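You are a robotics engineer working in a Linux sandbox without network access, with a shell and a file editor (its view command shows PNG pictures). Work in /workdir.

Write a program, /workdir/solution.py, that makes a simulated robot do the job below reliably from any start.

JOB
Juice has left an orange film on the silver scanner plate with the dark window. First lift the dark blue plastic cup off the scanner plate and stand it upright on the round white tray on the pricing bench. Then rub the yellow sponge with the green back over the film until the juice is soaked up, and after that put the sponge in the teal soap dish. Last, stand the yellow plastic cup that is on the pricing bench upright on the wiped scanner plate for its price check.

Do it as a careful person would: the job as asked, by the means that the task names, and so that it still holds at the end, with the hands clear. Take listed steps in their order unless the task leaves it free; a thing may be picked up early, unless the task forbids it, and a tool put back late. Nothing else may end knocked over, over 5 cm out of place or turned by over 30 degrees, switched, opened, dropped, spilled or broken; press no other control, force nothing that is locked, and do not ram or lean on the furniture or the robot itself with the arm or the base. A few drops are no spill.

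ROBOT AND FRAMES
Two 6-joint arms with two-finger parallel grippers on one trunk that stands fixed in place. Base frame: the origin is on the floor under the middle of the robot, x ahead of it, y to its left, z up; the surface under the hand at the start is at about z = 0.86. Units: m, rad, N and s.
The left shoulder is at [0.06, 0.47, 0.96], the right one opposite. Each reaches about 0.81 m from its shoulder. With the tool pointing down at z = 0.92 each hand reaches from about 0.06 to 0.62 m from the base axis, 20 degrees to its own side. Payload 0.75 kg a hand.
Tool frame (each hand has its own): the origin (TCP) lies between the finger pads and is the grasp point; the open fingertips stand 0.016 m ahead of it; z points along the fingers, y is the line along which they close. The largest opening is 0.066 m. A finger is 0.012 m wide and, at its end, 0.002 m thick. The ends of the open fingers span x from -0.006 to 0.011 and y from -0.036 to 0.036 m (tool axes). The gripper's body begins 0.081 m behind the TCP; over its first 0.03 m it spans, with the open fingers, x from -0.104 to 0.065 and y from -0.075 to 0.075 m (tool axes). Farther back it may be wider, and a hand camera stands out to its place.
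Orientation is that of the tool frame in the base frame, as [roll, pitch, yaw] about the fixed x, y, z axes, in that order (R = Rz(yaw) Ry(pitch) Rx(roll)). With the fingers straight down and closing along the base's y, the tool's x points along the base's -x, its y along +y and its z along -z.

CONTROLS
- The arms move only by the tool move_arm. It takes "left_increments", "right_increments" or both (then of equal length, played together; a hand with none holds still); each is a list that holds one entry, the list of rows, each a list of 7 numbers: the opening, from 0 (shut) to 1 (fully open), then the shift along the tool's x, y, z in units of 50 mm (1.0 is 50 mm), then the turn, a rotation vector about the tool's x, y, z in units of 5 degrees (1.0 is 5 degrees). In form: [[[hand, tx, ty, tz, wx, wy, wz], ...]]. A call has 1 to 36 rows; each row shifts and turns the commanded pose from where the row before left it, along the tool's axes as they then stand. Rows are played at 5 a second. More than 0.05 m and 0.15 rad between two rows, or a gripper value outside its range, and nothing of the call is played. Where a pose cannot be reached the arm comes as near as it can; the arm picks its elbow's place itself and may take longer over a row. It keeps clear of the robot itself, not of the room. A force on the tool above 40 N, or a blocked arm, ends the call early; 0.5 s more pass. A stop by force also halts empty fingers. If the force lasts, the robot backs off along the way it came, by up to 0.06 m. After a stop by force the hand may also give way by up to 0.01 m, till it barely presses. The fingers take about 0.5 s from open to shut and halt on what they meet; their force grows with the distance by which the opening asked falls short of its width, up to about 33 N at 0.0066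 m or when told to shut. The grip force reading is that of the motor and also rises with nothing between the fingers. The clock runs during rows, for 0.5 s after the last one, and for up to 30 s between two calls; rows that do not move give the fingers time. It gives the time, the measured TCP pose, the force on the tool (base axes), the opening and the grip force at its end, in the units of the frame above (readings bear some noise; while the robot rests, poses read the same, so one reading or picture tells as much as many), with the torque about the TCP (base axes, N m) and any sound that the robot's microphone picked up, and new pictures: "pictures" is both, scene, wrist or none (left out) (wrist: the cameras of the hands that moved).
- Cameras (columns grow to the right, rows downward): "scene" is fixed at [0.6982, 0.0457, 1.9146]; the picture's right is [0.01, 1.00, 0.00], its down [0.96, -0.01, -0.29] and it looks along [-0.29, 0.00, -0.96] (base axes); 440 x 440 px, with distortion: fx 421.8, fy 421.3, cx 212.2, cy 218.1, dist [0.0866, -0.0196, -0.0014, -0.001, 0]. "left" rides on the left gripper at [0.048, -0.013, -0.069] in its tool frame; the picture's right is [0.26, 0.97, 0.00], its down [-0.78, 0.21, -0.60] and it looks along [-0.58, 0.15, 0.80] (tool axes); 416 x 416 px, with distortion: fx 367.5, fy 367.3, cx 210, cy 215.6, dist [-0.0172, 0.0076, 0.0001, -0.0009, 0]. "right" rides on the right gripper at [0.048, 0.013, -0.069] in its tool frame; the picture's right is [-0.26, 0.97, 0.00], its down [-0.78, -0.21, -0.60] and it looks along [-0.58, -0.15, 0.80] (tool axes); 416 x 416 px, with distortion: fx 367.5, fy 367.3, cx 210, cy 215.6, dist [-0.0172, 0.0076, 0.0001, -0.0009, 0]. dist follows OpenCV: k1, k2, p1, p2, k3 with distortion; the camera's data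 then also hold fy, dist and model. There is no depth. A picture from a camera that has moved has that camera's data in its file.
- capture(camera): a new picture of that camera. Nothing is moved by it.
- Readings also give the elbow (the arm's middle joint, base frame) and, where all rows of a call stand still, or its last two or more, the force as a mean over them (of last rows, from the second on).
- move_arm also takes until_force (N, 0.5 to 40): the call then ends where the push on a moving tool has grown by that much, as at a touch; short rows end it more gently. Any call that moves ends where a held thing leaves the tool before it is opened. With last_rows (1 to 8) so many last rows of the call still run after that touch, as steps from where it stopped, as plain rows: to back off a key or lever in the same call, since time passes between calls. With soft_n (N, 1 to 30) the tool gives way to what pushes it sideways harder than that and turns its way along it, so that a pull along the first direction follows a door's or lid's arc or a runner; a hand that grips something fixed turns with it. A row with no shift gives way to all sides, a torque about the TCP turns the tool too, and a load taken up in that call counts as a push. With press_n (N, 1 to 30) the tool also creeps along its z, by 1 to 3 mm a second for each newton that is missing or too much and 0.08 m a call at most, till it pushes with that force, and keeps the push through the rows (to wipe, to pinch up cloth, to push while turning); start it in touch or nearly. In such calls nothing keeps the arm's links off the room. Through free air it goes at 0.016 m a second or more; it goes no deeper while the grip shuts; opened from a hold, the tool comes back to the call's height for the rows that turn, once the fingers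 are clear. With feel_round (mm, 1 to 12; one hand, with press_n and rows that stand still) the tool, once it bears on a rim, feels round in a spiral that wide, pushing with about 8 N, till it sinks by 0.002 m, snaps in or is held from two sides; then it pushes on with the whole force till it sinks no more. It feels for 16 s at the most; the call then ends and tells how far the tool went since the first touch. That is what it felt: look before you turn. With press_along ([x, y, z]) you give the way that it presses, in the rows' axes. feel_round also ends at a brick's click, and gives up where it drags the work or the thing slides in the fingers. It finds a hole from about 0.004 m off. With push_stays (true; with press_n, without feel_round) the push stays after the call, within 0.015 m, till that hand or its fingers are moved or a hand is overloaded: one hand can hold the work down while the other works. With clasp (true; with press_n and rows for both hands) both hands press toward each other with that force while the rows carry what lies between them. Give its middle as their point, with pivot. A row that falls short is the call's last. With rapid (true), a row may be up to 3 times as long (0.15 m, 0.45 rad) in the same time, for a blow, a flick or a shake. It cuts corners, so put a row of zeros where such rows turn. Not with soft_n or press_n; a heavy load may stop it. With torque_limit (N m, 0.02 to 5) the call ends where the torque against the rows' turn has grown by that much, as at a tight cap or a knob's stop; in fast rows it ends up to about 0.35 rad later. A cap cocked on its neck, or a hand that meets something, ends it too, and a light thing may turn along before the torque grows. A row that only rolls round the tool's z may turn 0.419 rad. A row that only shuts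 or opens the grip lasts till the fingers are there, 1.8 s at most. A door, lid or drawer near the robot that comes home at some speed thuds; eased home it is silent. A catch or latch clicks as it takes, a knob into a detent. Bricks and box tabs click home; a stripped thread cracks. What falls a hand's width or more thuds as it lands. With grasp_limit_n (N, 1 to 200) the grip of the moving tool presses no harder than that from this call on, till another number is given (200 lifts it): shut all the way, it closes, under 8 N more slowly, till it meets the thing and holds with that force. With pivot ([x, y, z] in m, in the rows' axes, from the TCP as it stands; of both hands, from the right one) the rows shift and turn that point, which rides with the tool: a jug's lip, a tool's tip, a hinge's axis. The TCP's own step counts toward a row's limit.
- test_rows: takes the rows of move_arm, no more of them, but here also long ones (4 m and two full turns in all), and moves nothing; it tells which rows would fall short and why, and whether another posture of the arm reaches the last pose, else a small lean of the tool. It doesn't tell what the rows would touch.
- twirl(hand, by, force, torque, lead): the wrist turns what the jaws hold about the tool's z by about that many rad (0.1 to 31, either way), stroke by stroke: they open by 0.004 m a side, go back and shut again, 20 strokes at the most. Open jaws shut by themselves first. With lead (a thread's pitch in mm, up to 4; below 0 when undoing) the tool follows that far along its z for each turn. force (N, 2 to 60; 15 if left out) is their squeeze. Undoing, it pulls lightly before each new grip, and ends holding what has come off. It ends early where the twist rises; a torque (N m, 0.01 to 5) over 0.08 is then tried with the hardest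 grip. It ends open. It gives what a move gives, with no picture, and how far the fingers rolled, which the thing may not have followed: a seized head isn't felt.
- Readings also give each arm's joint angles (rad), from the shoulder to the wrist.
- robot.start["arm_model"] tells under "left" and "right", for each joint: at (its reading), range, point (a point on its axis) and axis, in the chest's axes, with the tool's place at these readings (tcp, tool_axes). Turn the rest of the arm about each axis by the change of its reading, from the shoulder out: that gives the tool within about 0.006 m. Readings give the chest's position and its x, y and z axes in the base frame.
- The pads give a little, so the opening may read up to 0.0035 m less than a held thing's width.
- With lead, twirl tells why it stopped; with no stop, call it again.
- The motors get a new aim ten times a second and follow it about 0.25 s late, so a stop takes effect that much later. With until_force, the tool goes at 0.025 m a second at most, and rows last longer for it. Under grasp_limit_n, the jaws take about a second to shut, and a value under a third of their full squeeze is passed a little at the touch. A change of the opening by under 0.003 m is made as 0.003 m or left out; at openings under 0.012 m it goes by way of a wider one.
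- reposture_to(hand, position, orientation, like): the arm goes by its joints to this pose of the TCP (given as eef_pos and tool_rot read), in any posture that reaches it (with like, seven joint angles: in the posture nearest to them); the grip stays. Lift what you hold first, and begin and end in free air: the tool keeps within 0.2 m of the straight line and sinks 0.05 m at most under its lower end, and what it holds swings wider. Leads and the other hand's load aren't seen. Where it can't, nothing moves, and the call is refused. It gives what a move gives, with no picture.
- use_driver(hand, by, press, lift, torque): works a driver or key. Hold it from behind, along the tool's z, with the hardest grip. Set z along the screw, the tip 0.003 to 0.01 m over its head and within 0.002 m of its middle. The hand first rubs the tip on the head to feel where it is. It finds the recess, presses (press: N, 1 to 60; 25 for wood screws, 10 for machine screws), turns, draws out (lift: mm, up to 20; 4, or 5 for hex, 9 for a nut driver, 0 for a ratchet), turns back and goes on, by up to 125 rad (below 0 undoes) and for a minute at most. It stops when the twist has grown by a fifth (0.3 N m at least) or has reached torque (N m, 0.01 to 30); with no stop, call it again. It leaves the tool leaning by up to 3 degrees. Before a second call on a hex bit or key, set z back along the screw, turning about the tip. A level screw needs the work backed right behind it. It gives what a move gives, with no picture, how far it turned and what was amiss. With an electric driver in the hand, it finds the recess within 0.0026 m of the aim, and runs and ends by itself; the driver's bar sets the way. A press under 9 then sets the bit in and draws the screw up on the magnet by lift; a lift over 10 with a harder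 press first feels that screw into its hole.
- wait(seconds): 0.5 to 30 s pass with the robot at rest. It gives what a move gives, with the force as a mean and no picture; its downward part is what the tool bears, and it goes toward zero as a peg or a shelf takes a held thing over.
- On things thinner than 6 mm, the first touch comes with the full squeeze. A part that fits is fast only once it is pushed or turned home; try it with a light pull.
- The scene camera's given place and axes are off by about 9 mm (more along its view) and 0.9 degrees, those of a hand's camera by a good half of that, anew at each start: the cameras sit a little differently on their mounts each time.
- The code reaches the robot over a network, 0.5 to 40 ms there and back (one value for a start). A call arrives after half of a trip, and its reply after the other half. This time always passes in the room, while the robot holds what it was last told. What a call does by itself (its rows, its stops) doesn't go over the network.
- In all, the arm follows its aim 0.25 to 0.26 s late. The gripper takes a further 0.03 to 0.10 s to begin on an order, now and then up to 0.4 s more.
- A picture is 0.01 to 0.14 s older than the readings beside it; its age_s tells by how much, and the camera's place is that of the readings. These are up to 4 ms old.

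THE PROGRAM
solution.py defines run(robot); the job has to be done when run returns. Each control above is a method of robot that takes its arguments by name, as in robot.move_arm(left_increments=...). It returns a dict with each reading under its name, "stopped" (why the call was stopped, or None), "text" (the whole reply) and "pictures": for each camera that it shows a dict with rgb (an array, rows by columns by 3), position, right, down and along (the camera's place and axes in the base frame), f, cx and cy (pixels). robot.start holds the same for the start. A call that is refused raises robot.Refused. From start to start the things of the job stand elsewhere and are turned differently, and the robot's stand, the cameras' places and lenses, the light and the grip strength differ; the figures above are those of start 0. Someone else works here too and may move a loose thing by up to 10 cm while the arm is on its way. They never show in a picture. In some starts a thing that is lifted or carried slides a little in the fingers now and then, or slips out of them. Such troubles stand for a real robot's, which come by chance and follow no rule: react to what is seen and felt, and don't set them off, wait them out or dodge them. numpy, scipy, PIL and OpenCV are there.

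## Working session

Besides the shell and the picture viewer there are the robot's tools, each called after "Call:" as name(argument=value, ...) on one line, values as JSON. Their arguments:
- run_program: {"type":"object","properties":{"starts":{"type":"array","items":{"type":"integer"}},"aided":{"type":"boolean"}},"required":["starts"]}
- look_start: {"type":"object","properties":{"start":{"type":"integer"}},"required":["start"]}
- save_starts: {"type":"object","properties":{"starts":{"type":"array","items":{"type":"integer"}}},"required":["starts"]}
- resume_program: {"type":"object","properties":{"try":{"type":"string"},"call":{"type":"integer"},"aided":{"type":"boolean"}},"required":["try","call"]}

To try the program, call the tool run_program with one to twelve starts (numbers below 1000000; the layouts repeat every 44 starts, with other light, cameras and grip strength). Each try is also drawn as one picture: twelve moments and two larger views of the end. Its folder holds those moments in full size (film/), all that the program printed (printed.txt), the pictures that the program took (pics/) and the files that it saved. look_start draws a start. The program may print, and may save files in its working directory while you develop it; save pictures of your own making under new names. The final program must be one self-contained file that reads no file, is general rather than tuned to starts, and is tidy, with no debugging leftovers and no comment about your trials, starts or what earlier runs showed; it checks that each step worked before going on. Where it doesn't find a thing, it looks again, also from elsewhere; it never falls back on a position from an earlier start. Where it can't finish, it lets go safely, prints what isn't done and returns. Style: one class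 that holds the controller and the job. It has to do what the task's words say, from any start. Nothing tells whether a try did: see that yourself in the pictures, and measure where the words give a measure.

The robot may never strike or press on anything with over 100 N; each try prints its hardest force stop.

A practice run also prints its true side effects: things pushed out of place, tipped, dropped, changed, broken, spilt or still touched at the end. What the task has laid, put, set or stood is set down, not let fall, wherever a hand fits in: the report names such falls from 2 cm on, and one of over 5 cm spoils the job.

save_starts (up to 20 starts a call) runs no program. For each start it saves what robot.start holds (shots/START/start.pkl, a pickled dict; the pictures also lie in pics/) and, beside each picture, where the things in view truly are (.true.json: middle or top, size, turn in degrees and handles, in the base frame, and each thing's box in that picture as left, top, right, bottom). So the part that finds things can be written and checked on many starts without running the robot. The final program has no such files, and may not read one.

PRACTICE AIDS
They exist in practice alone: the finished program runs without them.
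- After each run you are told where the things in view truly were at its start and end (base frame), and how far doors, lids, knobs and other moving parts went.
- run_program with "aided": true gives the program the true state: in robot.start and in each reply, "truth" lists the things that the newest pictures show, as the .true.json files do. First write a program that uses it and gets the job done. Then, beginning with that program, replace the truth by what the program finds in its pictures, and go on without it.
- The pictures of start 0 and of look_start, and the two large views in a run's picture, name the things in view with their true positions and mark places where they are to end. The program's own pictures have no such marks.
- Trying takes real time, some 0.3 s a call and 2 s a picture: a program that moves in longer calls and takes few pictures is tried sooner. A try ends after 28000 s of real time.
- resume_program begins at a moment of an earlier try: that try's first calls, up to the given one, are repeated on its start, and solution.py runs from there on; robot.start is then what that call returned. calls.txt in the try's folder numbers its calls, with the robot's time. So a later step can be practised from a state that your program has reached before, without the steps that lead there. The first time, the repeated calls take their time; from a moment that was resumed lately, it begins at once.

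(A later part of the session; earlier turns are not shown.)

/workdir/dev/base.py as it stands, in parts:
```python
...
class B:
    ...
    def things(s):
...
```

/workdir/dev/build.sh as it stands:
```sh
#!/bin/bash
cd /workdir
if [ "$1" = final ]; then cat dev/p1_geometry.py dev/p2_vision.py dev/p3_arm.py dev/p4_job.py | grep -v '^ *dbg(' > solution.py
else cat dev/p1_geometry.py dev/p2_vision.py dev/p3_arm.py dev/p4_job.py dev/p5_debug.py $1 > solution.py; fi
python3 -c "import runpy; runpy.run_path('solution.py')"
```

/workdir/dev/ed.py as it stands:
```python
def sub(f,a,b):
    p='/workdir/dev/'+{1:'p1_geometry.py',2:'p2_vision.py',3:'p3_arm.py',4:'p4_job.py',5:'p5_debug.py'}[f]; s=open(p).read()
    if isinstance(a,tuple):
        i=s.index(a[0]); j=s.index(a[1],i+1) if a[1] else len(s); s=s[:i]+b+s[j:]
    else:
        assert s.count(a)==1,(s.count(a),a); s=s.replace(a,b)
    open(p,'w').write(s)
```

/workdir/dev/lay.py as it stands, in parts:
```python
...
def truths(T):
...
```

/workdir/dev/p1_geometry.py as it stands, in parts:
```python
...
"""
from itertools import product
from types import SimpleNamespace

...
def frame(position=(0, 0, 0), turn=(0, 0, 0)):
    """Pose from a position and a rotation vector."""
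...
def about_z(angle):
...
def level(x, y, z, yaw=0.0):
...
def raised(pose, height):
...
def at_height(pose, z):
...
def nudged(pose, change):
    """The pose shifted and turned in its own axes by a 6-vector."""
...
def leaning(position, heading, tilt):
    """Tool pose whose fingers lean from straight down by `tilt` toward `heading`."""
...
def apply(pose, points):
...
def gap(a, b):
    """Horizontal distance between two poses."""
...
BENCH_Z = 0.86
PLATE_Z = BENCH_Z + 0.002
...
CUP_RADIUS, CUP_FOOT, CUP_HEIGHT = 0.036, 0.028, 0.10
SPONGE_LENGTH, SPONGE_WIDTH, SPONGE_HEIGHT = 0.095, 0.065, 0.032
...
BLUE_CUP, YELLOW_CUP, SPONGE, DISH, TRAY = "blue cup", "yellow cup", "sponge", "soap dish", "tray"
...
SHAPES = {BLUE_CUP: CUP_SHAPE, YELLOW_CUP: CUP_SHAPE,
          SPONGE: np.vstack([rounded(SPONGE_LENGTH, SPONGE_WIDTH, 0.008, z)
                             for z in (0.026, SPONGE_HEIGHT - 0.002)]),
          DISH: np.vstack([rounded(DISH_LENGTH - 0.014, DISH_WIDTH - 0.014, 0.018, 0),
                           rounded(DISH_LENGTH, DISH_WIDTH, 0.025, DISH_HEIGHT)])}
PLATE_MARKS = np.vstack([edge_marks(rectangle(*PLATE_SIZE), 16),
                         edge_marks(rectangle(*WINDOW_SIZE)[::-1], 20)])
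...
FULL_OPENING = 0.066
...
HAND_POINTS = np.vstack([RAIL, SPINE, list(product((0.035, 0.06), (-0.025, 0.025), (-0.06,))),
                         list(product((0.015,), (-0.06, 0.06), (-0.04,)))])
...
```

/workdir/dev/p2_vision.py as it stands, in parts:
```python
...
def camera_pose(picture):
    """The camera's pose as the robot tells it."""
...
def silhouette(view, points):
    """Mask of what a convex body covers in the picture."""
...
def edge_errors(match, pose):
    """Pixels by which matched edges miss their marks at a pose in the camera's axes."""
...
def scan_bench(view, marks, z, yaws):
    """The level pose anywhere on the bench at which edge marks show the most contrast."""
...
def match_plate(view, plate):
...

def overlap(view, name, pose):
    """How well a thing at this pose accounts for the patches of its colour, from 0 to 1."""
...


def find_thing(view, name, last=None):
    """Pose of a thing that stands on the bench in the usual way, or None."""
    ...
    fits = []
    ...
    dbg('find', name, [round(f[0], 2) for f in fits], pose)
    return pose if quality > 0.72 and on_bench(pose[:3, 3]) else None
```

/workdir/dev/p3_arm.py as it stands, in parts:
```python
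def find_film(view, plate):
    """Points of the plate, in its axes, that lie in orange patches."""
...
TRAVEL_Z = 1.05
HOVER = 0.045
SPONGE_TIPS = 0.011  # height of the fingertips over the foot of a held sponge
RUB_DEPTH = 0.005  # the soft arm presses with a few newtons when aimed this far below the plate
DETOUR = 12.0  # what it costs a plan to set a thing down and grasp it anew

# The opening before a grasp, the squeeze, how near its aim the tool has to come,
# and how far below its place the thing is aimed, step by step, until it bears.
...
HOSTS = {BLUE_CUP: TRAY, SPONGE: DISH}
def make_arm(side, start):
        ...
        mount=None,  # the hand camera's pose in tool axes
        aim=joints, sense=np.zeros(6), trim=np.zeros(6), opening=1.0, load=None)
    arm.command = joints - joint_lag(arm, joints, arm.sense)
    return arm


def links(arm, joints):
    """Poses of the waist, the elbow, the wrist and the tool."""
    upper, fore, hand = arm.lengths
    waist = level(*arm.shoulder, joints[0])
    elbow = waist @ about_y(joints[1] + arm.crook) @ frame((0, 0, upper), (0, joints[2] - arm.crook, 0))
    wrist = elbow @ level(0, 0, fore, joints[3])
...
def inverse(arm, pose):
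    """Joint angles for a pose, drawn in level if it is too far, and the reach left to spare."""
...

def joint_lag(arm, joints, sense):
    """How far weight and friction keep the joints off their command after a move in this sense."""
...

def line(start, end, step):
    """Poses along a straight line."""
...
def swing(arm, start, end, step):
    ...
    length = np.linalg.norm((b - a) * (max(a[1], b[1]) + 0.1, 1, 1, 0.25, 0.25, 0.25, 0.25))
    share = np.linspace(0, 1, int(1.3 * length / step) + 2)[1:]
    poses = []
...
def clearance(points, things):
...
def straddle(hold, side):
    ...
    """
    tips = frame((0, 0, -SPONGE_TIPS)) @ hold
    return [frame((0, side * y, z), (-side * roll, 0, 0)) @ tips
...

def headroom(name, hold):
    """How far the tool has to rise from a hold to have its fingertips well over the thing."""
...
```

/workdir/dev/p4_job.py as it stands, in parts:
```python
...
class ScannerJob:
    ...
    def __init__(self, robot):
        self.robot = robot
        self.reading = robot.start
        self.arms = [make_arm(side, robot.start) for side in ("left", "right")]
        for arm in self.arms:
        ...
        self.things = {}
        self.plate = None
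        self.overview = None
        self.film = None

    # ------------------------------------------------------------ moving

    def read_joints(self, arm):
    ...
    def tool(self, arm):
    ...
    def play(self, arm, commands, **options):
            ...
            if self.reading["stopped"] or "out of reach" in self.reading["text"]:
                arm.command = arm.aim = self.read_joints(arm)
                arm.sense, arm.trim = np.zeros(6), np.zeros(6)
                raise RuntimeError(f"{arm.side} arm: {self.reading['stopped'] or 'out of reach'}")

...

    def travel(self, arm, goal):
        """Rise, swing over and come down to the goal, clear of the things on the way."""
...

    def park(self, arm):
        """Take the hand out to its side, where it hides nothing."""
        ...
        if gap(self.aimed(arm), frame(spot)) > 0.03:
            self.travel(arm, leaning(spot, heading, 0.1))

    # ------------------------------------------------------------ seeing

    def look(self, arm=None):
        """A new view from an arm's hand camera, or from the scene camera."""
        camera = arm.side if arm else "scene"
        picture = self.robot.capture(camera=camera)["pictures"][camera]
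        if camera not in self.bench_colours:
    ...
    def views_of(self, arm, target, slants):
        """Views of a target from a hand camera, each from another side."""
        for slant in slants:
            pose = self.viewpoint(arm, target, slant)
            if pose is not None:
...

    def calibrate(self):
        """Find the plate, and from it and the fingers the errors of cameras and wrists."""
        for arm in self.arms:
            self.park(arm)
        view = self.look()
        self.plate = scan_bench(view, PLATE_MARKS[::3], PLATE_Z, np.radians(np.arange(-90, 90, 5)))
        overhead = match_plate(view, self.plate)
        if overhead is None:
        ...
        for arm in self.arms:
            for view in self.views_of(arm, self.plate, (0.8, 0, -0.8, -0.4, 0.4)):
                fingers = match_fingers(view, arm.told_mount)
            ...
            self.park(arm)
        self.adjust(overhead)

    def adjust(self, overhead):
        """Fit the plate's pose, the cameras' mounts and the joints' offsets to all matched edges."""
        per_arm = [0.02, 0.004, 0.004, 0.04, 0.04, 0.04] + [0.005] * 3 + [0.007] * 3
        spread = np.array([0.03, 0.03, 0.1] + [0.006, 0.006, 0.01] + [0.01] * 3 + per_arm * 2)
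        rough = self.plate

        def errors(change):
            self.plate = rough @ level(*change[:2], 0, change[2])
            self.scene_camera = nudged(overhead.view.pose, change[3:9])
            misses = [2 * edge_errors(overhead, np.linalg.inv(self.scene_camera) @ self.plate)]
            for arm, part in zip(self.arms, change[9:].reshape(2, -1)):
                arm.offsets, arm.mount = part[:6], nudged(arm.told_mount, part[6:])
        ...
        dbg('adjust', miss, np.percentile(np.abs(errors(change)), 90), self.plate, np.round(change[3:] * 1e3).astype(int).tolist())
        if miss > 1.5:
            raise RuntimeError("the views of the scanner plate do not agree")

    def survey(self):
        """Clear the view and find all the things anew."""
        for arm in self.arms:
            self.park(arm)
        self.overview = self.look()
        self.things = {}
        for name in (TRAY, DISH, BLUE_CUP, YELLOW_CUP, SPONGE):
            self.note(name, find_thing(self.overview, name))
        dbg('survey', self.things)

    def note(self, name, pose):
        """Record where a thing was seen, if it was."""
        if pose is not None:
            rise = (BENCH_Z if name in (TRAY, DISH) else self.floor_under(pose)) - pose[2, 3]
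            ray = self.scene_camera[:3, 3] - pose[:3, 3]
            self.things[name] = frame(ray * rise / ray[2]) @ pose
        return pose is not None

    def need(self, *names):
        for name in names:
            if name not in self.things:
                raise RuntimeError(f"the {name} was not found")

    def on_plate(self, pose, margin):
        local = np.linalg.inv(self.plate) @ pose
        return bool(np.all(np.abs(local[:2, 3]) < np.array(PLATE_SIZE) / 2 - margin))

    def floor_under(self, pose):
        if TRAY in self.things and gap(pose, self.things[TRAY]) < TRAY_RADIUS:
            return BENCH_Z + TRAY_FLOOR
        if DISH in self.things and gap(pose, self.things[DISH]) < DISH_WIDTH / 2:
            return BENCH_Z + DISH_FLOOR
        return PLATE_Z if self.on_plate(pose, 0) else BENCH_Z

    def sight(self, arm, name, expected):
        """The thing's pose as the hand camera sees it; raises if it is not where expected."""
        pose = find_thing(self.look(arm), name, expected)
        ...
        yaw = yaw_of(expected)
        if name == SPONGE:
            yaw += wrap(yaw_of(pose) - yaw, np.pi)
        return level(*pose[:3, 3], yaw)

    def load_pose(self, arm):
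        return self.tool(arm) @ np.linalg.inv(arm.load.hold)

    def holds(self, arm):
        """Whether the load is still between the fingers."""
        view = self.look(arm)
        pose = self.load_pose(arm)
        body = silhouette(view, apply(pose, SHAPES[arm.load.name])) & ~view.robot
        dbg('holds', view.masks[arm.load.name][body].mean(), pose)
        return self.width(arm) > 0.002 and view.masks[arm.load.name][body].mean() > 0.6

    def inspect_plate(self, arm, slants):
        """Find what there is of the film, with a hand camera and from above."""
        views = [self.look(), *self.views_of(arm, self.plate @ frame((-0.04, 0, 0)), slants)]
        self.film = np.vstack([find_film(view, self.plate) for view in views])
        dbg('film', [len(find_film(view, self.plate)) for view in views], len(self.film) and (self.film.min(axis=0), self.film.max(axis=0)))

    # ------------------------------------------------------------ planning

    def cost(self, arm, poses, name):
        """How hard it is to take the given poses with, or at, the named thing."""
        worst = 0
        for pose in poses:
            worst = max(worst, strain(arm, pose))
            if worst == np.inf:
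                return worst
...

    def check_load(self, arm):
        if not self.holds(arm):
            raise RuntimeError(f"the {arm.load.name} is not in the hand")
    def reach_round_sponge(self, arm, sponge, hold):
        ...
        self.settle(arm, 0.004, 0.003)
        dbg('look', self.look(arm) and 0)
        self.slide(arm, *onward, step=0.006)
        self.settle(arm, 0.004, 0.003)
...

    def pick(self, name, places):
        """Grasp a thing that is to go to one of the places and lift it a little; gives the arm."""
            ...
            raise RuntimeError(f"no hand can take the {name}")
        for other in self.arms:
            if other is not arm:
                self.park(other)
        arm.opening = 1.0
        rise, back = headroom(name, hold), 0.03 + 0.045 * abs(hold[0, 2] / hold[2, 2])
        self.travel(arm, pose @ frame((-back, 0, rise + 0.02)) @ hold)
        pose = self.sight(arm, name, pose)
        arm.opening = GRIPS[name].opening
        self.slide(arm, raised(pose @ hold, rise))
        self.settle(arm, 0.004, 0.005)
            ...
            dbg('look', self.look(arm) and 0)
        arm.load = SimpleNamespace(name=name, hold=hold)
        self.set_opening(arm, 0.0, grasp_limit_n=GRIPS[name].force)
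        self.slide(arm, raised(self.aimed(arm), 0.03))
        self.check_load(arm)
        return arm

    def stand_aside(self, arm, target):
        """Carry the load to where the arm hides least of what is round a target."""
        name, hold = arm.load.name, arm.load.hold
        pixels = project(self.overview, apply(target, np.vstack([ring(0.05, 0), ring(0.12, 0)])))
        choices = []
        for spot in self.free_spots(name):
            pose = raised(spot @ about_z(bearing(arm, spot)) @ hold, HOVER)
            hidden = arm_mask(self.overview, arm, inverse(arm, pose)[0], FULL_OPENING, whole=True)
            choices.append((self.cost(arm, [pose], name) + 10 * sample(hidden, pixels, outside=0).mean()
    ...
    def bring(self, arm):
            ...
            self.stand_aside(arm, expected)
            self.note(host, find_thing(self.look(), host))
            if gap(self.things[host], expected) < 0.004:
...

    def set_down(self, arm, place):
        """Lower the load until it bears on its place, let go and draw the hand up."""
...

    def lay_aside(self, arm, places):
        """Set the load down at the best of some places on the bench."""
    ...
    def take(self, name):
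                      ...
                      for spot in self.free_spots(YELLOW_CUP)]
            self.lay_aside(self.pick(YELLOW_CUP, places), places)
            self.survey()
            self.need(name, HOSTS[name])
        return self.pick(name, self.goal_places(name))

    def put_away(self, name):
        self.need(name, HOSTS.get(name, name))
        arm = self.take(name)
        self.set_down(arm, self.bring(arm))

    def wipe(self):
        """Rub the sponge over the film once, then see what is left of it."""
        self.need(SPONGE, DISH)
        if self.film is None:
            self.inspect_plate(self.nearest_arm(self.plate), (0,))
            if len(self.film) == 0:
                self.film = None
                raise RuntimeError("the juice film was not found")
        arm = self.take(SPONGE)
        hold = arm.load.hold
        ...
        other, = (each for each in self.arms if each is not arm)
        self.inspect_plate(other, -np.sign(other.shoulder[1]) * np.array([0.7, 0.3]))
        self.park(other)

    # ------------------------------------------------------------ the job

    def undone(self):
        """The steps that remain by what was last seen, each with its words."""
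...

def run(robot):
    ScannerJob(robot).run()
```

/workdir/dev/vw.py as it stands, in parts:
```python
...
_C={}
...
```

```bash
cd /workdir; python3 - <<'E'
exec(open('dev/ed.py').read())
# --- vision
sub(2,("def overlap(view","def find_thing("),"")
sub(2,"""    if name == SPONGE:
        hidden = view.robot""","""    if name == SPONGE:
        mask = cv2.morphologyEx(mask, cv2.MORPH_OPEN, np.ones((5, 5)))
        hidden = view.robot""")
# --- arms
sub(3,"HOVER = 0.045\n","HOVER = 0.036\nEMPTY_WIDTH = 0.001\n")
sub(3,("# The opening before a grasp","HOSTS ="),'''# The opening before a grasp, the squeeze, the widths that a good grasp gives, how near its aim
# the tool has to come, and the heights over its place by which the thing is lowered until it bears.
CUP_GRIP = SimpleNamespace(opening=0.5, force=18, widths=(EMPTY_WIDTH, 0.02), leeway=0.004,
                           descent=np.arange(0.03, -0.025, -0.006))
SPONGE_GRIP = SimpleNamespace(opening=1.0, force=8, widths=(0.025, 0.064), leeway=0.002,
                              descent=(-0.003,))
GRIPS = {BLUE_CUP: CUP_GRIP, YELLOW_CUP: CUP_GRIP, SPONGE: SPONGE_GRIP}
''')
sub(3,"""        aim=joints, sense=np.zeros(6), trim=np.zeros(6), opening=1.0, load=None)
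    arm.command = joints - joint_lag(arm, joints, arm.sense)
    return arm
""","""        opening=1.0, load=None)
    rest_at(arm, joints)
    return arm


def rest_at(arm, joints):
    \"\"\"Make these joint angles the arm's aim, with the command that just holds them.\"\"\"
    arm.aim, arm.sense, arm.trim = joints, np.zeros(6), np.zeros(6)
    arm.command = joints - joint_lag(arm, joints, arm.sense)
""")
sub(3,"def joint_lag(",'''def drawn_in(arm, pose):
    """The pose, moved toward the shoulder if the arm would be nearly straight."""
    joints, spare = inverse(arm, pose)
    return frame(1.1 * min(0, spare - 0.015) * about_z(joints[0])[:3, 0]) @ pose


def joint_lag(''')
sub(3,"int(1.3 * length / step) + 2)[1:]","int(1.3 * length / step) + 2)")
sub(3,("    tips = frame((0, 0, -SPONGE_TIPS)) @ hold","def headroom("),'''    first_tip = frame((0, -side * FULL_OPENING / 2, -SPONGE_TIPS)) @ hold
    return [frame((0, side * (SPONGE_WIDTH / 2 + out), z), (-side * roll, 0, 0)) @ first_tip
            for out, z, roll in ((0.0045, 0.04, 0.3), (0.0045, 0.025, 0.3), (-0.004, 0.025, 0.3),
                                 (-0.007, 0.025, 0), (-0.007, SPONGE_TIPS, 0))]


''')
# --- job
sub(4,"        self.film = None\n\n    # ---","        self.film = None\n        self.placed = set()\n\n    # ---")
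sub(4,"""                arm.command = arm.aim = self.read_joints(arm)
                arm.sense, arm.trim = np.zeros(6), np.zeros(6)
""","""                rest_at(arm, self.read_joints(arm))
""")
sub(4,("    def travel(self","    def park(self"),'''    def lift_needed(self, arm, pose):
        """How far above a pose the hand has to pass; a load is carried low, but clear of things."""
        if not arm.load:
            return max(0, TRAVEL_Z - pose[2, 3])
        sole = SHAPES[arm.load.name] * (1, 1, 0) - (0, 0, 0.012)
        points = apply(pose, np.vstack([HAND_POINTS, apply(np.linalg.inv(arm.load.hold), sole)]))
        lift = 0.0
        while clearance(points + (0, 0, lift), self.others(arm.load.name)) < 0.02:
            lift += 0.005
        return lift

    def travel(self, arm, goal):
        """Rise, swing over and come down to the goal, clear of the things on the way."""
        start = self.aimed(arm)
        way = swing(arm, start, goal, 0.016 if arm.load else 0.026)
        lifts, index = np.array([self.lift_needed(arm, pose) for pose in way]), np.arange(len(way))
        way = [drawn_in(arm, raised(pose, np.max(lifts - 0.008 * np.abs(index - k))))
               for k, pose in enumerate(way)]
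        self.follow(arm, line(start, way[0], 0.02) + way[1:] + line(way[-1], goal, 0.016))

''')
sub(4,"""            self.travel(arm, leaning(spot, heading, 0.1))
""","""            self.travel(arm, leaning(spot, heading, 0.1))

    def make_way(self, working=None):
        \"\"\"Park the empty hands, except a working one.\"\"\"
        for arm in self.arms:
            if arm is not working and not arm.load:
                self.park(arm)
""")
sub(4,"""        for slant in slants:
            pose = self.viewpoint""","""        self.make_way(arm)
        for slant in slants:
            pose = self.viewpoint""")
sub(4,("    def calibrate(self","            for view in self.views_of(arm, self.plate, (0.8"),'''    def lookouts(self):
        """Views of all of the bench: first from above, then from the hands."""
        self.make_way()
        yield self.look()
        for y, x in product((0.1, 0.35, -0.15, -0.4), (0.65, 0.38)):
            spot = level(x, y, BENCH_Z)
            yield from self.views_of(self.nearest_arm(spot), spot, (0,))

    def find_plate(self):
        for view in self.lookouts():
            plate = scan_bench(view, PLATE_MARKS[::3], PLATE_Z, np.radians(np.arange(-90, 90, 5)))
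            if match_plate(view, plate):
                return plate
        raise RuntimeError("the scanner plate was not found")

    def calibrate(self):
        """Find the plate, and from it and the fingers the errors of cameras and wrists."""
        self.plate = self.find_plate()
        self.make_way()
        overhead = match_plate(self.look(), self.plate)
        for arm in self.arms:
            arm.finger_matches, arm.plate_matches = [], []
''')
sub(4,"""                    break
            self.park(arm)
        self.adjust(overhead)
""","""                    break
        self.adjust(overhead)
        self.calibrated = True
""")
sub(4,"        self.plate = None\n","        self.plate = None\n        self.calibrated = False\n")
sub(4,"        rough = self.plate\n\n","        rough, told_camera = self.plate, camera_pose(self.robot.start[\"pictures\"][\"scene\"])\n\n")
sub(4,"""nudged(overhead.view.pose, change[3:9])
            misses = [2 * edge_errors(overhead, np.linalg.inv(self.scene_camera) @ self.plate)]
""","""nudged(told_camera, change[3:9])
            misses = [np.zeros(1)]
            if overhead:
                misses.append(2 * edge_errors(overhead, np.linalg.inv(self.scene_camera) @ self.plate))
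""")
sub(4,"""        if miss > 1.5:
""","""        if miss > 1.5 or not all(arm.plate_matches for arm in self.arms):
            errors(np.zeros(len(spread)))
""")
sub(4,("    def survey(self","    def on_plate("),'''    def survey(self):
        """Clear the view and find all the things anew."""
        self.make_way()
        self.overview = self.look()
        dish, self.things = self.things.get(DISH), {}
        for name in (TRAY, DISH, BLUE_CUP, YELLOW_CUP, SPONGE):
            if not self.note(name, self.overview) and name == DISH and is_filled(self.overview, dish):
                self.things[DISH] = dish
        dbg('survey', self.things)

    def note(self, name, view):
        """Record where a view shows a thing; tells whether it does."""
        pose = find_thing(view, name)
        if pose is not None:
            rise = (BENCH_Z if name in (TRAY, DISH) else self.floor_under(pose)) - pose[2, 3]
            ray = view.pose[:3, 3] - pose[:3, 3]
            self.things[name] = frame(ray * rise / ray[2]) @ pose
        return pose is not None

    def need(self, *names):
        """Search from elsewhere for those of the things that the last survey missed."""
        for name in names:
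            if name not in self.things and not any(self.note(name, view) for view in self.lookouts()):
                raise RuntimeError(f"the {name} was not found")

    def gauge_dish(self):
        """See the dish from close by, and make the scene camera agree with that."""
        rough = self.things[DISH]
        for view in self.views_of(self.nearest_arm(rough), rough, (0,)):
            pose = find_thing(view, DISH, rough)
            dbg('gauge', rough, pose)
            if pose is not None and gap(pose, rough) < 0.012:
                self.things[DISH] = at_height(pose, BENCH_Z)
                self.scene_camera = frame((self.things[DISH] - rough)[:3, 3]) @ self.scene_camera

''')
sub(2,"def find_thing(",'''def is_filled(view, dish):
    """Whether the dish is still where it was last seen, for the most part under the sponge."""
    if dish is None:
        return False
    body = silhouette(view, apply(dish, SHAPES[DISH]))
    return view.coloured[body].mean() > 0.7 and view.masks[DISH][body].mean() > 0.04


def find_thing(''')
sub(4,("    def load_pose(self","    def inspect_plate("),"")
sub(4,"""    def check_load(self, arm):
        if not self.holds(arm):""","""    def holds(self, arm):
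        return arm.opening == 0 and self.width(arm) > EMPTY_WIDTH

    def check_load(self, arm):
        dbg('holds', self.look(arm) and 0, self.tool(arm) @ np.linalg.inv(arm.load.hold))
        if not self.holds(arm):""")
sub(4,("        dbg('look', self.look(arm) and 0)\n        self.slide(arm, *onward","    def pick(self"),'''        self.sight(arm, SPONGE, sponge)
        self.slide(arm, *onward, step=0.006)
        self.settle(arm, 0.004, 0.003)

''')
sub(4,"""        for other in self.arms:
            if other is not arm:
                self.park(other)
        arm.opening = 1.0
""","""        self.make_way(arm)
        arm.opening = 1.0
""")
sub(4,("        if name == SPONGE:\n            self.reach_round_sponge","        self.check_load(arm)\n        return arm"),'''        arm.load = SimpleNamespace(name=name, hold=hold)
        self.placed.discard(name)
        if name == SPONGE:
            self.reach_round_sponge(arm, pose, hold)
        else:
            self.slide(arm, pose @ hold, step=0.008)
            self.settle(arm, 0.003, 0.003)
        dbg('look', self.look(arm) and 0)
        self.set_opening(arm, 0.0, grasp_limit_n=grip.force)
        if not grip.widths[0] < self.width(arm) < grip.widths[1]:
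            self.let_go(arm)
            raise RuntimeError(f"the fingers have missed the {name}")
        self.slide(arm, raised(self.aimed(arm), HOVER))
''')
sub(4,"        arm.opening = GRIPS[name].opening\n        self.slide(arm, raised(pose @ hold, rise))","        grip = GRIPS[name]\n        arm.opening = grip.opening\n        self.slide(arm, raised(pose @ hold, rise))")
sub(4,"self.note(host, find_thing(self.look(), host))","self.note(host, self.look())")
sub(4,("    def set_down(self","    def lay_aside("),'''    def let_go(self, arm):
        """Open, draw the hand up, and shut it once more to feel that nothing has come along."""
        name, hold = arm.load.name, arm.load.hold
        self.relax(arm)
        self.set_opening(arm, GRIPS[name].opening)
        self.slide(arm, raised(self.aimed(arm), headroom(name, hold) + 0.02), step=0.008)
        self.set_opening(arm, 0.0)
        dbg('release', self.width(arm), self.look(arm) and 0)
        if self.holds(arm):
            raise RuntimeError(f"the {name} has stuck between the fingers")
        arm.load, arm.opening = None, 1.0

    def set_down(self, arm, place):
        """Lower the load until it bears on its place and holds the tool back, then let go."""
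        name, lags = arm.load.name, []
        for height in GRIPS[name].descent:
            self.slide(arm, raised(place @ arm.load.hold, height), step=0.0065)
            lags.append(self.tool(arm)[2, 3] - self.aimed(arm)[2, 3])
            if lags[-1] > max(0, np.median(lags)) + 0.005:
                break
        dbg('lags', np.round(np.array(lags) * 1e3), self.look(arm) and 0)
        self.let_go(arm)
        self.things[name] = place

''')
sub(4,"""        arm = self.take(name)
        self.set_down(arm, self.bring(arm))
""","""        arm = self.take(name)
        self.set_down(arm, self.bring(arm))
        self.placed.add(name)
""")
sub(4,"""            self.need(name, HOSTS[name])
""","""            self.need(name, HOSTS[name])
        if name == SPONGE:
            self.gauge_dish()
""")
sub(4,("        if self.film is None:\n            self.inspect_plate","        arm = self.take(SPONGE)"),'''        if self.film is None:
            self.film = self.find_juice()
''')
sub(4,"""        self.inspect_plate(other, -np.sign(other.shoulder[1]) * np.array([0.7, 0.3]))
        self.park(other)
""","""        slants = -np.sign(other.shoulder[1]) * np.array([0.7, 0.3])
        self.film = self.inspect_plate(other, slants)
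        self.make_way()
""")
sub(4,("    def inspect_plate(","    # ------------------------------------------------------------ planning"),'''    def inspect_plate(self, arm, slants):
        """What there is of the film, as seen from above and with a hand camera."""
        views = [self.look(), *self.views_of(arm, self.plate @ frame((-0.04, 0, 0)), slants)]
        dbg('film', [len(find_film(view, self.plate)) for view in views])
        return np.vstack([find_film(view, self.plate) for view in views])

    def find_juice(self):
        for slant in (0, 0.7, -0.7):
            film = self.inspect_plate(self.nearest_arm(self.plate), (slant,))
            if len(film):
                return film
        raise RuntimeError("the juice film was not found")

''')
sub(4,("    def undone(self","def run(robot):"),'''    def is_home(self, name):
        """Whether a thing has been put in its place and was last seen there."""
        if name not in self.placed or not {name, HOSTS.get(name, name)} <= set(self.things):
            return False
        if name == YELLOW_CUP:
            return self.on_plate(self.things[name], CUP_RADIUS)
        return gap(self.things[name], self.things[HOSTS[name]]) < (0.015 if name == SPONGE else 0.085)

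    def undone(self):
        """The steps that remain, each with its words."""
        wiped = self.film is not None and len(self.film) == 0
        steps = [(self.is_home(BLUE_CUP), "stand the blue cup on the tray", partial(self.put_away, BLUE_CUP)),
                 (wiped, "soak up the juice", self.wipe),
                 (self.is_home(SPONGE), "put the sponge in the soap dish", partial(self.put_away, SPONGE)),
                 (self.is_home(YELLOW_CUP), "stand the yellow cup on the plate",
                  partial(self.put_away, YELLOW_CUP))]
        return [(words, step) for done, words, step in steps if not done]

    def advance(self):
        """Look how things stand and do the next step; tells whether the job is done instead."""
        if not self.calibrated:
            self.calibrate()
        if self.carrier() and not self.holds(self.carrier()):
            self.let_go(self.carrier())
        self.make_way()
        if not self.carrier():
            self.survey()
        for words, step in self.undone():
            dbg('STEP', words)
            step()
            return False
        return True

    def give_up(self):
        """Set down what is held, on the bare bench if that works, and clear the hands away."""
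        arm = self.carrier()
        if arm:
            with suppress(*self.troubles):
                self.lay_aside(arm, self.rest_places(arm.load.name))
        with suppress(*self.troubles):
            if self.carrier():
                pose = self.aimed(arm) @ np.linalg.inv(arm.load.hold)
                self.set_down(arm, at_height(pose, self.floor_under(pose)))
            self.make_way()

    def run(self):
        reason = "too many attempts"
        for _ in range(ATTEMPTS):
            try:
                if self.advance():
                    dbg('DONE')
                    return
            except self.troubles as trouble:
                reason = str(trouble)
                dbg('TROUBLE', reason)
        self.give_up()
        print(f"Not done: {'; '.join(words for words, _ in self.undone())} ({reason})")


''')
sub(4,"        self.robot = robot\n","        self.robot = robot\n        self.troubles = (RuntimeError, robot.Refused)\n")
sub(1,"from itertools import product\n","from contextlib import suppress\nfrom functools import partial\nfrom itertools import product\n")
sub(3,"DETOUR = 12.0","ATTEMPTS = 16\nDETOUR = 12.0")
E
dev/build.sh && cat > /tmp/v.py <<'E'
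exec(open('dev/vw.py').read())
last=[None]
def dbg(*a): last[0]=a
for d in sorted(glob.glob('runs/01[01]_*')):
    r=d[5:]; v=view(r,-1)
    try: T,pl=truths(v.d['truth'])
    except Exception: continue
    if v.d['cam']!='scene' or gap(T[SPONGE],T[DISH])>0.02: continue
    o=r
    for n in(DISH,SPONGE):
        find_thing(v,n); o+=f' {max(last[0][2],default=0):.2f}'
    b=silhouette(v,apply(v.d['things'][DISH],SHAPES[DISH])); print(o,v.coloured[b].mean().round(2),v.masks[DISH][b].mean().round(2),end=' | '); _C.clear()
E
python3 /tmp/v.py
```

```text
010_start0 0.00 0.20 0.0 0.0 | 010_start10 0.91 0.79 0.85 0.23 | 010_start4 0.92 0.94 0.81 0.23 | 010_start8 0.93 0.95 0.9 0.28 | 010_start9 0.90 0.89 0.87 0.22 | 011_start11 0.86 0.87 0.87 0.25 | 011_start19 0.87 0.93 0.84 0.27 | 011_start20 0.84 0.92 0.79 0.15 | 011_start24 0.90 0.94 0.86 0.26 | 011_start26 0.64 0.76 0.74 0.14 | 011_start28 0.40 0.68 0.75 0.12 | 011_start31 0.90 0.88 0.81 0.21 | 011_start37 0.87 0.92 0.81 0.21 | 011_start6 0.92 0.95 0.86 0.26 | 011_start7 0.92 0.93 0.87 0.31 | 
```

```bash
cd /workdir; python3 - <<'E'
exec(open('dev/ed.py').read())
sub(2,"view.coloured[body].mean() > 0.7","view.coloured[body].mean() > 0.6")
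sub(2,"    return pose if quality > 0.72 and on_bench","    return pose if quality > (0.55 if name == SPONGE else 0.72) and on_bench")
sub(4,"""        if self.carrier():
            return self.carrier()
        if self.in_the_way(name):""","""        arm = self.carrier()
        if arm and arm.load.name == name:
            return arm
        if arm or self.in_the_way(name):""")
sub(4,"self.lay_aside(self.pick(YELLOW_CUP, places), places)","self.lay_aside(arm or self.pick(YELLOW_CUP, places), places)")
sub(4,"""        arm = self.take(name)
        self.set_down(arm, self.bring(arm))
        self.placed.add(name)
""","""        if not self.is_home(name):
            arm = self.take(name)
            self.set_down(arm, self.bring(arm))
            self.placed.add(name)
""")
E
dev/build.sh
```

```text
(no output)
```

Call:
run_program(starts=[23,26,28,35,67,79,50,63], aided=true)

```text
start 23: the program ran to its end; ended at 378 s after 151 calls; force stops 0; side effects: none; picture: runs/013_start23/film.png
truly, at the start (base frame, m): plastic cup middle [0.56, -0.11, 0.912], turned -90.0 degrees; round tray middle [0.344, -0.429, 0.876], turned -97.0 degrees; sponge middle [0.402, -0.047, 0.876]; soap dish middle [0.324, 0.112, 0.872], turned -172.0 degrees; plastic cup middle [0.549, 0.236, 0.91], turned -59.0 degrees; scanner plate top [0.66, -0.05, 0.862], turned -90.0 degrees; promotion sticker middle [0.542, -0.545, 0.861], turned -94.0 degrees
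truly, at the end (base frame, m): plastic cup middle [0.361, -0.434, 0.913], turned -112.0 degrees; round tray middle [0.344, -0.429, 0.876], turned -97.0 degrees; sponge middle [0.323, 0.112, 0.889]; soap dish middle [0.324, 0.112, 0.872], turned -172.0 degrees; plastic cup middle [0.628, -0.028, 0.912], turned -171.0 degrees; scanner plate top [0.66, -0.05, 0.862], turned -90.0 degrees; promotion sticker middle [0.538, -0.615, 0.861], turned -94.0 degrees; backing card middle [0.54, -0.58, 0.86], turned -94.0 degrees; promotion sticker middle [0.542, -0.545, 0.861], turned -94.0 degrees
truly, parts that move: print key slides from 0 (shut) to 3 (open) mm: -0 at the start, -0 to -0 on the way, -0 at the end; printer lid turns from 0 (shut) to 95 (open) degrees: -0 at the start, -0 to -0 on the way, -0 at the end; clear key slides from 0 (shut) to 3 (open) mm: -0 at the start, -0 to -0 on the way, -0 at the end; price checker switch turns from -12 (shut) to 12 (open) degrees: 12 at the start, 12 to 12 on the way, 12 at the end; barcode scanner trigger turns from 0 (shut) to 12 (open) degrees: -0 at the start, -0 to -0 on the way, -0 at the end

start 26: the program ran to its end; ended at 377 s after 157 calls; force stops 0; side effects: none; picture: runs/013_start26/film.png
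truly, at the start (base frame, m): plastic cup middle [0.57, 0.052, 0.912], turned -175.0 degrees; round tray middle [0.453, -0.178, 0.876], turned -70.0 degrees; sponge middle [0.453, 0.089, 0.876]; soap dish middle [0.436, 0.385, 0.872], turned -108.0 degrees; plastic cup middle [0.61, 0.315, 0.91], turned 70.0 degrees; scanner plate top [0.66, 0.1, 0.862], turned -90.0 degrees
truly, at the end (base frame, m): plastic cup middle [0.459, -0.189, 0.913], turned 78.0 degrees; round tray middle [0.453, -0.178, 0.876], turned -70.0 degrees; sponge middle [0.438, 0.388, 0.891]; soap dish middle [0.436, 0.385, 0.872], turned -108.0 degrees; plastic cup middle [0.644, 0.106, 0.912], turned 78.0 degrees; scanner plate top [0.66, 0.1, 0.862], turned -90.0 degrees; tea towel middle [0.593, -0.75, 0.863], its own corners [[0.473, -0.913, 0.861], [0.478, -0.911, 0.863], [0.477, -0.904, 0.864], [0.478, -0.9, 0.866]], 27% lying open; promotion sticker middle [0.538, -0.465, 0.861], turned -94.0 degrees; backing card middle [0.54, -0.43, 0.86], turned -94.0 degrees
truly, parts that move: barcode scanner trigger turns from 0 (shut) to 12 (open) degrees: -0 at the start, -0 to -0 on the way, -0 at the end; print key slides from 0 (shut) to 3 (open) mm: -0 at the start, -0 to -0 on the way, -0 at the end; printer lid turns from 0 (shut) to 95 (open) degrees: -0 at the start, -0 to -0 on the way, -0 at the end; clear key slides from 0 (shut) to 3 (open) mm: -0 at the start, -0 to -0 on the way, -0 at the end; price checker switch turns from -12 (shut) to 12 (open) degrees: 12 at the start, 12 to 12 on the way, 12 at the end

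start 28: the program ran to its end; ended at 731 s after 327 calls; force stops 0; side effects: none; picture: runs/013_start28/film.png
truly, at the start (base frame, m): plastic cup middle [0.563, 0.108, 0.912], turned -40.0 degrees; round tray middle [0.343, -0.249, 0.876], turned -2.0 degrees; sponge middle [0.453, 0.126, 0.876]; soap dish middle [0.372, 0.401, 0.872], turned -118.0 degrees; plastic cup middle [0.682, 0.369, 0.91], turned 16.0 degrees; scanner plate top [0.66, 0.15, 0.862], turned -90.0 degrees; tea towel middle [0.593, -0.7, 0.863], its own corners [[0.473, -0.863, 0.861], [0.478, -0.861, 0.863], [0.477, -0.854, 0.864], [0.478, -0.85, 0.866]], 27% lying open; promotion sticker middle [0.538, -0.415, 0.861], turned -94.0 degrees; backing card middle [0.54, -0.38, 0.86], turned -94.0 degrees; promotion sticker middle [0.542, -0.345, 0.861], turned -94.0 degrees
truly, at the end (base frame, m): plastic cup middle [0.331, -0.218, 0.913], turned 0.0 degrees; round tray middle [0.343, -0.249, 0.876], turned -2.0 degrees; sponge middle [0.372, 0.4, 0.891]; soap dish middle [0.372, 0.401, 0.872], turned -118.0 degrees; plastic cup middle [0.682, 0.369, 0.91], turned 16.0 degrees; scanner plate top [0.66, 0.15, 0.862], turned -90.0 degrees; tea towel middle [0.593, -0.7, 0.863], its own corners [[0.473, -0.863, 0.861], [0.478, -0.861, 0.863], [0.477, -0.854, 0.864], [0.478, -0.85, 0.866]], 27% lying open
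truly, parts that move: price checker switch turns from -12 (shut) to 12 (open) degrees: 12 at the start, 12 to 12 on the way, 12 at the end; print key slides from 0 (shut) to 3 (open) mm: -0 at the start, -0 to -0 on the way, -0 at the end; printer lid turns from 0 (shut) to 95 (open) degrees: -0 at the start, -0 to -0 on the way, -0 at the end; barcode scanner trigger turns from 0 (shut) to 12 (open) degrees: -0 at the start, -0 to -0 on the way, -0 at the end; clear key slides from 0 (shut) to 3 (open) mm: -0 at the start, -0 to -0 on the way, -0 at the end
Not done: stand the yellow cup on the plate (too many attempts)

start 35: the program ran to its end; ended at 345 s after 154 calls; force stops 0; side effects: none; picture: runs/013_start35/film.png
truly, at the start (base frame, m): plastic cup middle [0.56, -0.01, 0.912], turned -90.0 degrees; round tray middle [0.383, -0.22, 0.876], turned 104.0 degrees; sponge middle [0.366, 0.012, 0.876]; soap dish middle [0.349, 0.339, 0.872], turned -138.0 degrees; plastic cup middle [0.593, 0.294, 0.91], turned -126.0 degrees; scanner plate top [0.66, 0.05, 0.862], turned -90.0 degrees; promotion sticker middle [0.538, -0.515, 0.861], turned -94.0 degrees; tea towel middle [0.593, -0.8, 0.863], its own corners [[0.473, -0.963, 0.861], [0.478, -0.961, 0.863], [0.477, -0.954, 0.864], [0.478, -0.95, 0.866]], 27% lying open; backing card middle [0.54, -0.48, 0.86], turned -94.0 degrees; promotion sticker middle [0.542, -0.445, 0.861], turned -94.0 degrees; delivery docket middle [0.7, -0.48, 0.86], turned -86.0 degrees
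truly, at the end (base frame, m): plastic cup middle [0.391, -0.221, 0.913], turned -128.0 degrees; round tray middle [0.383, -0.22, 0.876], turned 104.0 degrees; sponge middle [0.346, 0.338, 0.891]; soap dish middle [0.349, 0.339, 0.872], turned -138.0 degrees; plastic cup middle [0.659, 0.059, 0.912], turned 169.0 degrees; promotion sticker middle [0.538, -0.515, 0.861], turned -94.0 degrees; backing card middle [0.54, -0.48, 0.86], turned -94.0 degrees
truly, parts that move: barcode scanner trigger turns from 0 (shut) to 12 (open) degrees: -0 at the start, -0 to -0 on the way, -0 at the end; print key slides from 0 (shut) to 3 (open) mm: -0 at the start, -0 to -0 on the way, -0 at the end; printer lid turns from 0 (shut) to 95 (open) degrees: -0 at the start, -0 to -0 on the way, -0 at the end; clear key slides from 0 (shut) to 3 (open) mm: -0 at the start, -0 to -0 on the way, -0 at the end; price checker switch turns from -12 (shut) to 12 (open) degrees: 12 at the start, 12 to 12 on the way, 12 at the end; second label chest drawer slides from 0 (shut) to 655 (open) mm: 0 at the start, 0 to 0 on the way, 0 at the end

start 67: the program ran to its end; ended at 372 s after 156 calls; force stops 0; side effects: none; picture: runs/013_start67/film.png
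truly, at the start (base frame, m): plastic cup middle [0.56, -0.11, 0.912], turned -90.0 degrees; round tray middle [0.344, -0.429, 0.876], turned -97.0 degrees; sponge middle [0.402, -0.047, 0.876]; soap dish middle [0.324, 0.112, 0.872], turned -172.0 degrees; plastic cup middle [0.549, 0.236, 0.91], turned -59.0 degrees; scanner plate top [0.66, -0.05, 0.862], turned -90.0 degrees; promotion sticker middle [0.537, -0.615, 0.861], turned -94.0 degrees; backing card middle [0.54, -0.58, 0.86], turned -94.0 degrees; promotion sticker middle [0.542, -0.545, 0.861], turned -94.0 degrees; tea towel middle [0.593, -0.9, 0.863], its own corners [[0.473, -1.063, 0.861], [0.478, -1.061, 0.863], [0.477, -1.055, 0.864], [0.477, -1.05, 0.866]], 27% lying open
truly, at the end (base frame, m): plastic cup middle [0.349, -0.422, 0.913], turned -121.0 degrees; round tray middle [0.344, -0.429, 0.876], turned -97.0 degrees; sponge middle [0.321, 0.112, 0.891]; soap dish middle [0.324, 0.112, 0.872], turned -172.0 degrees; plastic cup middle [0.633, -0.016, 0.912], turned -143.0 degrees; scanner plate top [0.66, -0.05, 0.862], turned -90.0 degrees; promotion sticker middle [0.537, -0.615, 0.861], turned -94.0 degrees; backing card middle [0.54, -0.58, 0.86], turned -94.0 degrees; promotion sticker middle [0.542, -0.545, 0.861], turned -94.0 degrees
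truly, parts that move: print key slides from 0 (shut) to 3 (open) mm: -0 at the start, -0 to -0 on the way, -0 at the end; printer lid turns from 0 (shut) to 95 (open) degrees: -0 at the start, -0 to -0 on the way, -0 at the end; clear key slides from 0 (shut) to 3 (open) mm: -0 at the start, -0 to -0 on the way, -0 at the end; price checker switch turns from -12 (shut) to 12 (open) degrees: 12 at the start, 12 to 12 on the way, 12 at the end; barcode scanner trigger turns from 0 (shut) to 12 (open) degrees: -0 at the start, -0 to -0 on the way, -0 at the end

start 79: the program ran to its end; ended at 329 s after 149 calls; force stops 0; side effects: none; picture: runs/013_start79/film.png
truly, at the start (base frame, m): plastic cup middle [0.56, -0.01, 0.912], turned -90.0 degrees; round tray middle [0.383, -0.22, 0.876], turned 104.0 degrees; sponge middle [0.366, 0.012, 0.876]; soap dish middle [0.349, 0.339, 0.872], turned -138.0 degrees; plastic cup middle [0.593, 0.294, 0.91], turned -126.0 degrees; scanner plate top [0.66, 0.05, 0.862], turned -90.0 degrees; promotion sticker middle [0.537, -0.515, 0.861], turned -94.0 degrees; tea towel middle [0.593, -0.8, 0.863], its own corners [[0.473, -0.963, 0.861], [0.478, -0.961, 0.863], [0.477, -0.955, 0.864], [0.477, -0.95, 0.866]], 27% lying open; backing card middle [0.54, -0.48, 0.86], turned -94.0 degrees; promotion sticker middle [0.542, -0.445, 0.861], turned -94.0 degrees; delivery docket middle [0.7, -0.48, 0.86], turned -86.0 degrees
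truly, at the end (base frame, m): plastic cup middle [0.396, -0.225, 0.913], turned -126.0 degrees; round tray middle [0.384, -0.22, 0.876], turned 104.0 degrees; sponge middle [0.348, 0.338, 0.891]; soap dish middle [0.349, 0.339, 0.872], turned -138.0 degrees; plastic cup middle [0.649, 0.057, 0.912], turned -100.0 degrees; scanner plate top [0.66, 0.05, 0.862], turned -90.0 degrees; promotion sticker middle [0.537, -0.515, 0.861], turned -94.0 degrees; backing card middle [0.54, -0.48, 0.86], turned -94.0 degrees
truly, parts that move: print key slides from 0 (shut) to 3 (open) mm: -0 at the start, -0 to -0 on the way, -0 at the end; printer lid turns from 0 (shut) to 95 (open) degrees: -0 at the start, -0 to -0 on the way, -0 at the end; clear key slides from 0 (shut) to 3 (open) mm: -0 at the start, -0 to -0 on the way, -0 at the end; price checker switch turns from -12 (shut) to 12 (open) degrees: 12 at the start, 12 to 12 on the way, 12 at the end; barcode scanner trigger turns from 0 (shut) to 12 (open) degrees: -0 at the start, -0 to -0 on the way, -0 at the end

start 50: the program ran to its end; ended at 378 s after 148 calls; force stops 0; side effects: none; picture: runs/013_start50/film.png
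truly, at the start (base frame, m): plastic cup middle [0.577, -0.113, 0.912], turned 67.0 degrees; round tray middle [0.393, -0.357, 0.876], turned 91.0 degrees; sponge middle [0.366, -0.021, 0.876]; soap dish middle [0.484, 0.028, 0.873], turned -89.0 degrees; plastic cup middle [0.532, 0.213, 0.91], turned 99.0 degrees; scanner plate top [0.66, -0.05, 0.862], turned -90.0 degrees
truly, at the end (base frame, m): plastic cup middle [0.405, -0.349, 0.913], turned 71.0 degrees; round tray middle [0.393, -0.357, 0.876], turned 91.0 degrees; sponge middle [0.48, 0.026, 0.891]; soap dish middle [0.481, 0.03, 0.872], turned -89.0 degrees; plastic cup middle [0.646, -0.027, 0.912], turned -177.0 degrees; scanner plate top [0.66, -0.05, 0.862], turned -90.0 degrees; promotion sticker middle [0.538, -0.615, 0.861], turned -94.0 degrees; backing card middle [0.54, -0.58, 0.86], turned -94.0 degrees; promotion sticker middle [0.542, -0.545, 0.861], turned -94.0 degrees
truly, parts that move: print key slides from 0 (shut) to 3 (open) mm: -0 at the start, -0 to -0 on the way, -0 at the end; printer lid turns from 0 (shut) to 95 (open) degrees: -0 at the start, -0 to -0 on the way, -0 at the end; clear key slides from 0 (shut) to 3 (open) mm: -0 at the start, -0 to -0 on the way, -0 at the end; price checker switch turns from -12 (shut) to 12 (open) degrees: 12 at the start, 12 to 12 on the way, 12 at the end; barcode scanner trigger turns from 0 (shut) to 12 (open) degrees: -0 at the start, -0 to -0 on the way, -0 at the end

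start 63: the program ran to its end; ended at 675 s after 265 calls; force stops 0; side effects: none; picture: runs/013_start63/film.png
truly, at the start (base frame, m): plastic cup middle [0.56, 0.04, 0.912], turned -90.0 degrees; round tray middle [0.319, -0.236, 0.876], turned 86.0 degrees; sponge middle [0.271, 0.097, 0.876]; soap dish middle [0.418, 0.156, 0.872], turned -71.0 degrees; plastic cup middle [0.631, 0.409, 0.91], turned 83.0 degrees; scanner plate top [0.66, 0.1, 0.862], turned -90.0 degrees
truly, at the end (base frame, m): plastic cup middle [0.33, -0.247, 0.913], turned 178.0 degrees; round tray middle [0.319, -0.236, 0.876], turned 86.0 degrees; sponge middle [0.432, 0.261, 0.89]; soap dish middle [0.414, 0.182, 0.872], turned -66.0 degrees; plastic cup middle [0.631, 0.409, 0.91], turned 83.0 degrees; scanner plate top [0.66, 0.1, 0.862], turned -90.0 degrees; tea towel middle [0.593, -0.75, 0.863], its own corners [[0.473, -0.913, 0.861], [0.478, -0.911, 0.863], [0.477, -0.905, 0.864], [0.477, -0.9, 0.866]], 27% lying open; promotion sticker middle [0.537, -0.465, 0.861], turned -94.0 degrees
truly, parts that move: barcode scanner trigger turns from 0 (shut) to 12 (open) degrees: -0 at the start, -0 to -0 on the way, -0 at the end; print key slides from 0 (shut) to 3 (open) mm: -0 at the start, -0 to -0 on the way, -0 at the end; printer lid turns from 0 (shut) to 95 (open) degrees: -0 at the start, -0 to -0 on the way, -0 at the end; clear key slides from 0 (shut) to 3 (open) mm: -0 at the start, -0 to -0 on the way, -0 at the end; price checker switch turns from -12 (shut) to 12 (open) degrees: 12 at the start, 12 to 12 on the way, 12 at the end
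Not done: put the sponge in the soap dish; stand the yellow cup on the plate (the sponge is no longer where it was)
```

```bash
cd /workdir; python3 dev/sum.py 013; grep -h ' lags' runs/013_*/log.txt | cut -d' ' -f4- | sed 's/\.0//g;s/,//g' | tr '\n' ' '; echo; grep -h release runs/013_*/log.txt | awk '{printf "%s ",$4}'; echo; grep gauge runs/013_*/log.txt | cut -d' ' -f1,4-
```

```text
23 | film[555 773] ; film[0 0 0] ; DONE
26 | film[637 803] ; film[0 0 0] ; DONE
28 | film[572 772] ; film[0 0 0]
35 | film[755 772] ; film[0 0 0] ; DONE
50 | film[587 763] ; film[0 0 0] ; DONE
63 | film[663 777] ; film[0 0 0] ; 116:the sponge has stuck between the fingers ; 155:the sponge has stuck between the fingers ; 166:left arm: the held thing left the tool ; 180:the sponge is no longer where it was ; 189:the sponge is no longer where it was ; 198:the sponge is no longer where it was ; 207:the sponge is no longer where it was ; 216:the sponge is no longer where it was ; 226:the sponge is no longer where it was ; 235:the sponge is no longer where it was ; 245:the sponge is no longer where it was ; 254:the sponge is no longer where it was ; 263:the sponge is no longer where it was
67 | film[452 770] ; film[0 0 0] ; DONE
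79 | film[564 870] ; film[0 0 0] ; DONE
[-2 -2 -1 -1 -1 -2 3 9] 0 [-3] 0 [-6 -6 -7 -6 -3 1 7] 0 [-1 1 5 -3 -1 0 7] 0 [-0] 0 [-6 -1 -1 -2 1 -2 6] 0 [-1 -5 -4 -6 -7 -5 -0 6] 0 [-0] 0 [-1 0 -0 -1 -0 -1 3 9] 0 [0] 0 [-0 -0 4 -5 -2 1 5 10] 0 [-1 -2 -2 -2 -1 -1 -2 5 11] 0 [-4] 0 [-7 -4 -5 -3 1 5 11] 0 [-1 -1 -1 -1 -1 -0 5] 0 [-1] 0 [5] 0 [2 1 1 1 -1 0 0 6] 0 [7] 0 [-2 -2 -2 -7 -5 1 7] 0 [-1 -1 -1 -1 -1 -1 4 9] 0 [-2] 0 [-2 1 -6 1 5 -2 3 9] 0 
0 0.0003 0 0 0 0 0 0.0007 0 0.0007 0 0 0.0006 0 0.0007 0.0024 0 0.0024 0 0 0 0 0 0 0 
runs/013_start23/log.txt:76 (322 114 860 y8) (321 114 859 y9)
runs/013_start26/log.txt:79 (428 385 860 y72) (430 385 860 y73)
runs/013_start28/log.txt:78 (372 411 860 y60) (370 401 860 y63)
runs/013_start35/log.txt:76 (352 337 860 y42) (351 340 859 y43)
runs/013_start50/log.txt:74 (486 30 860 y91) (485 30 860 y91)
runs/013_start63/log.txt:78 (428 158 860 y-71) (427 157 859 y-71)
runs/013_start63/log.txt:137 (407 149 860 y109) (409 149 859 y108)
runs/013_start63/log.txt:178 (425 183 860 y-66) (424 182 860 y-66)
runs/013_start63/log.txt:187 (424 182 860 y-66) (424 183 859 y-66)
runs/013_start63/log.txt:196 (424 183 860 y-67) (424 182 860 y-66)
runs/013_start63/log.txt:205 (424 182 860 y-67) (423 183 859 y-66)
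runs/013_start63/log.txt:214 (423 183 860 y-66) (424 183 859 y-66)
runs/013_start63/log.txt:224 (424 183 860 y-66) (424 183 859 y-66)
runs/013_start63/log.txt:233 (424 183 860 y-67) (424 182 860 y-66)
runs/013_start63/log.txt:243 (424 181 860 y-66) (424 183 859 y-66)
runs/013_start63/log.txt:252 (424 183 860 y-66) (425 182 860 y-66)
runs/013_start63/log.txt:261 (425 182 860 y-67) (424 182 860 y-66)
runs/013_start67/log.txt:75 (329 118 860 y8) (321 113 860 y8)
runs/013_start79/log.txt:76 (351 339 860 y42) (351 338 859 y43)
```

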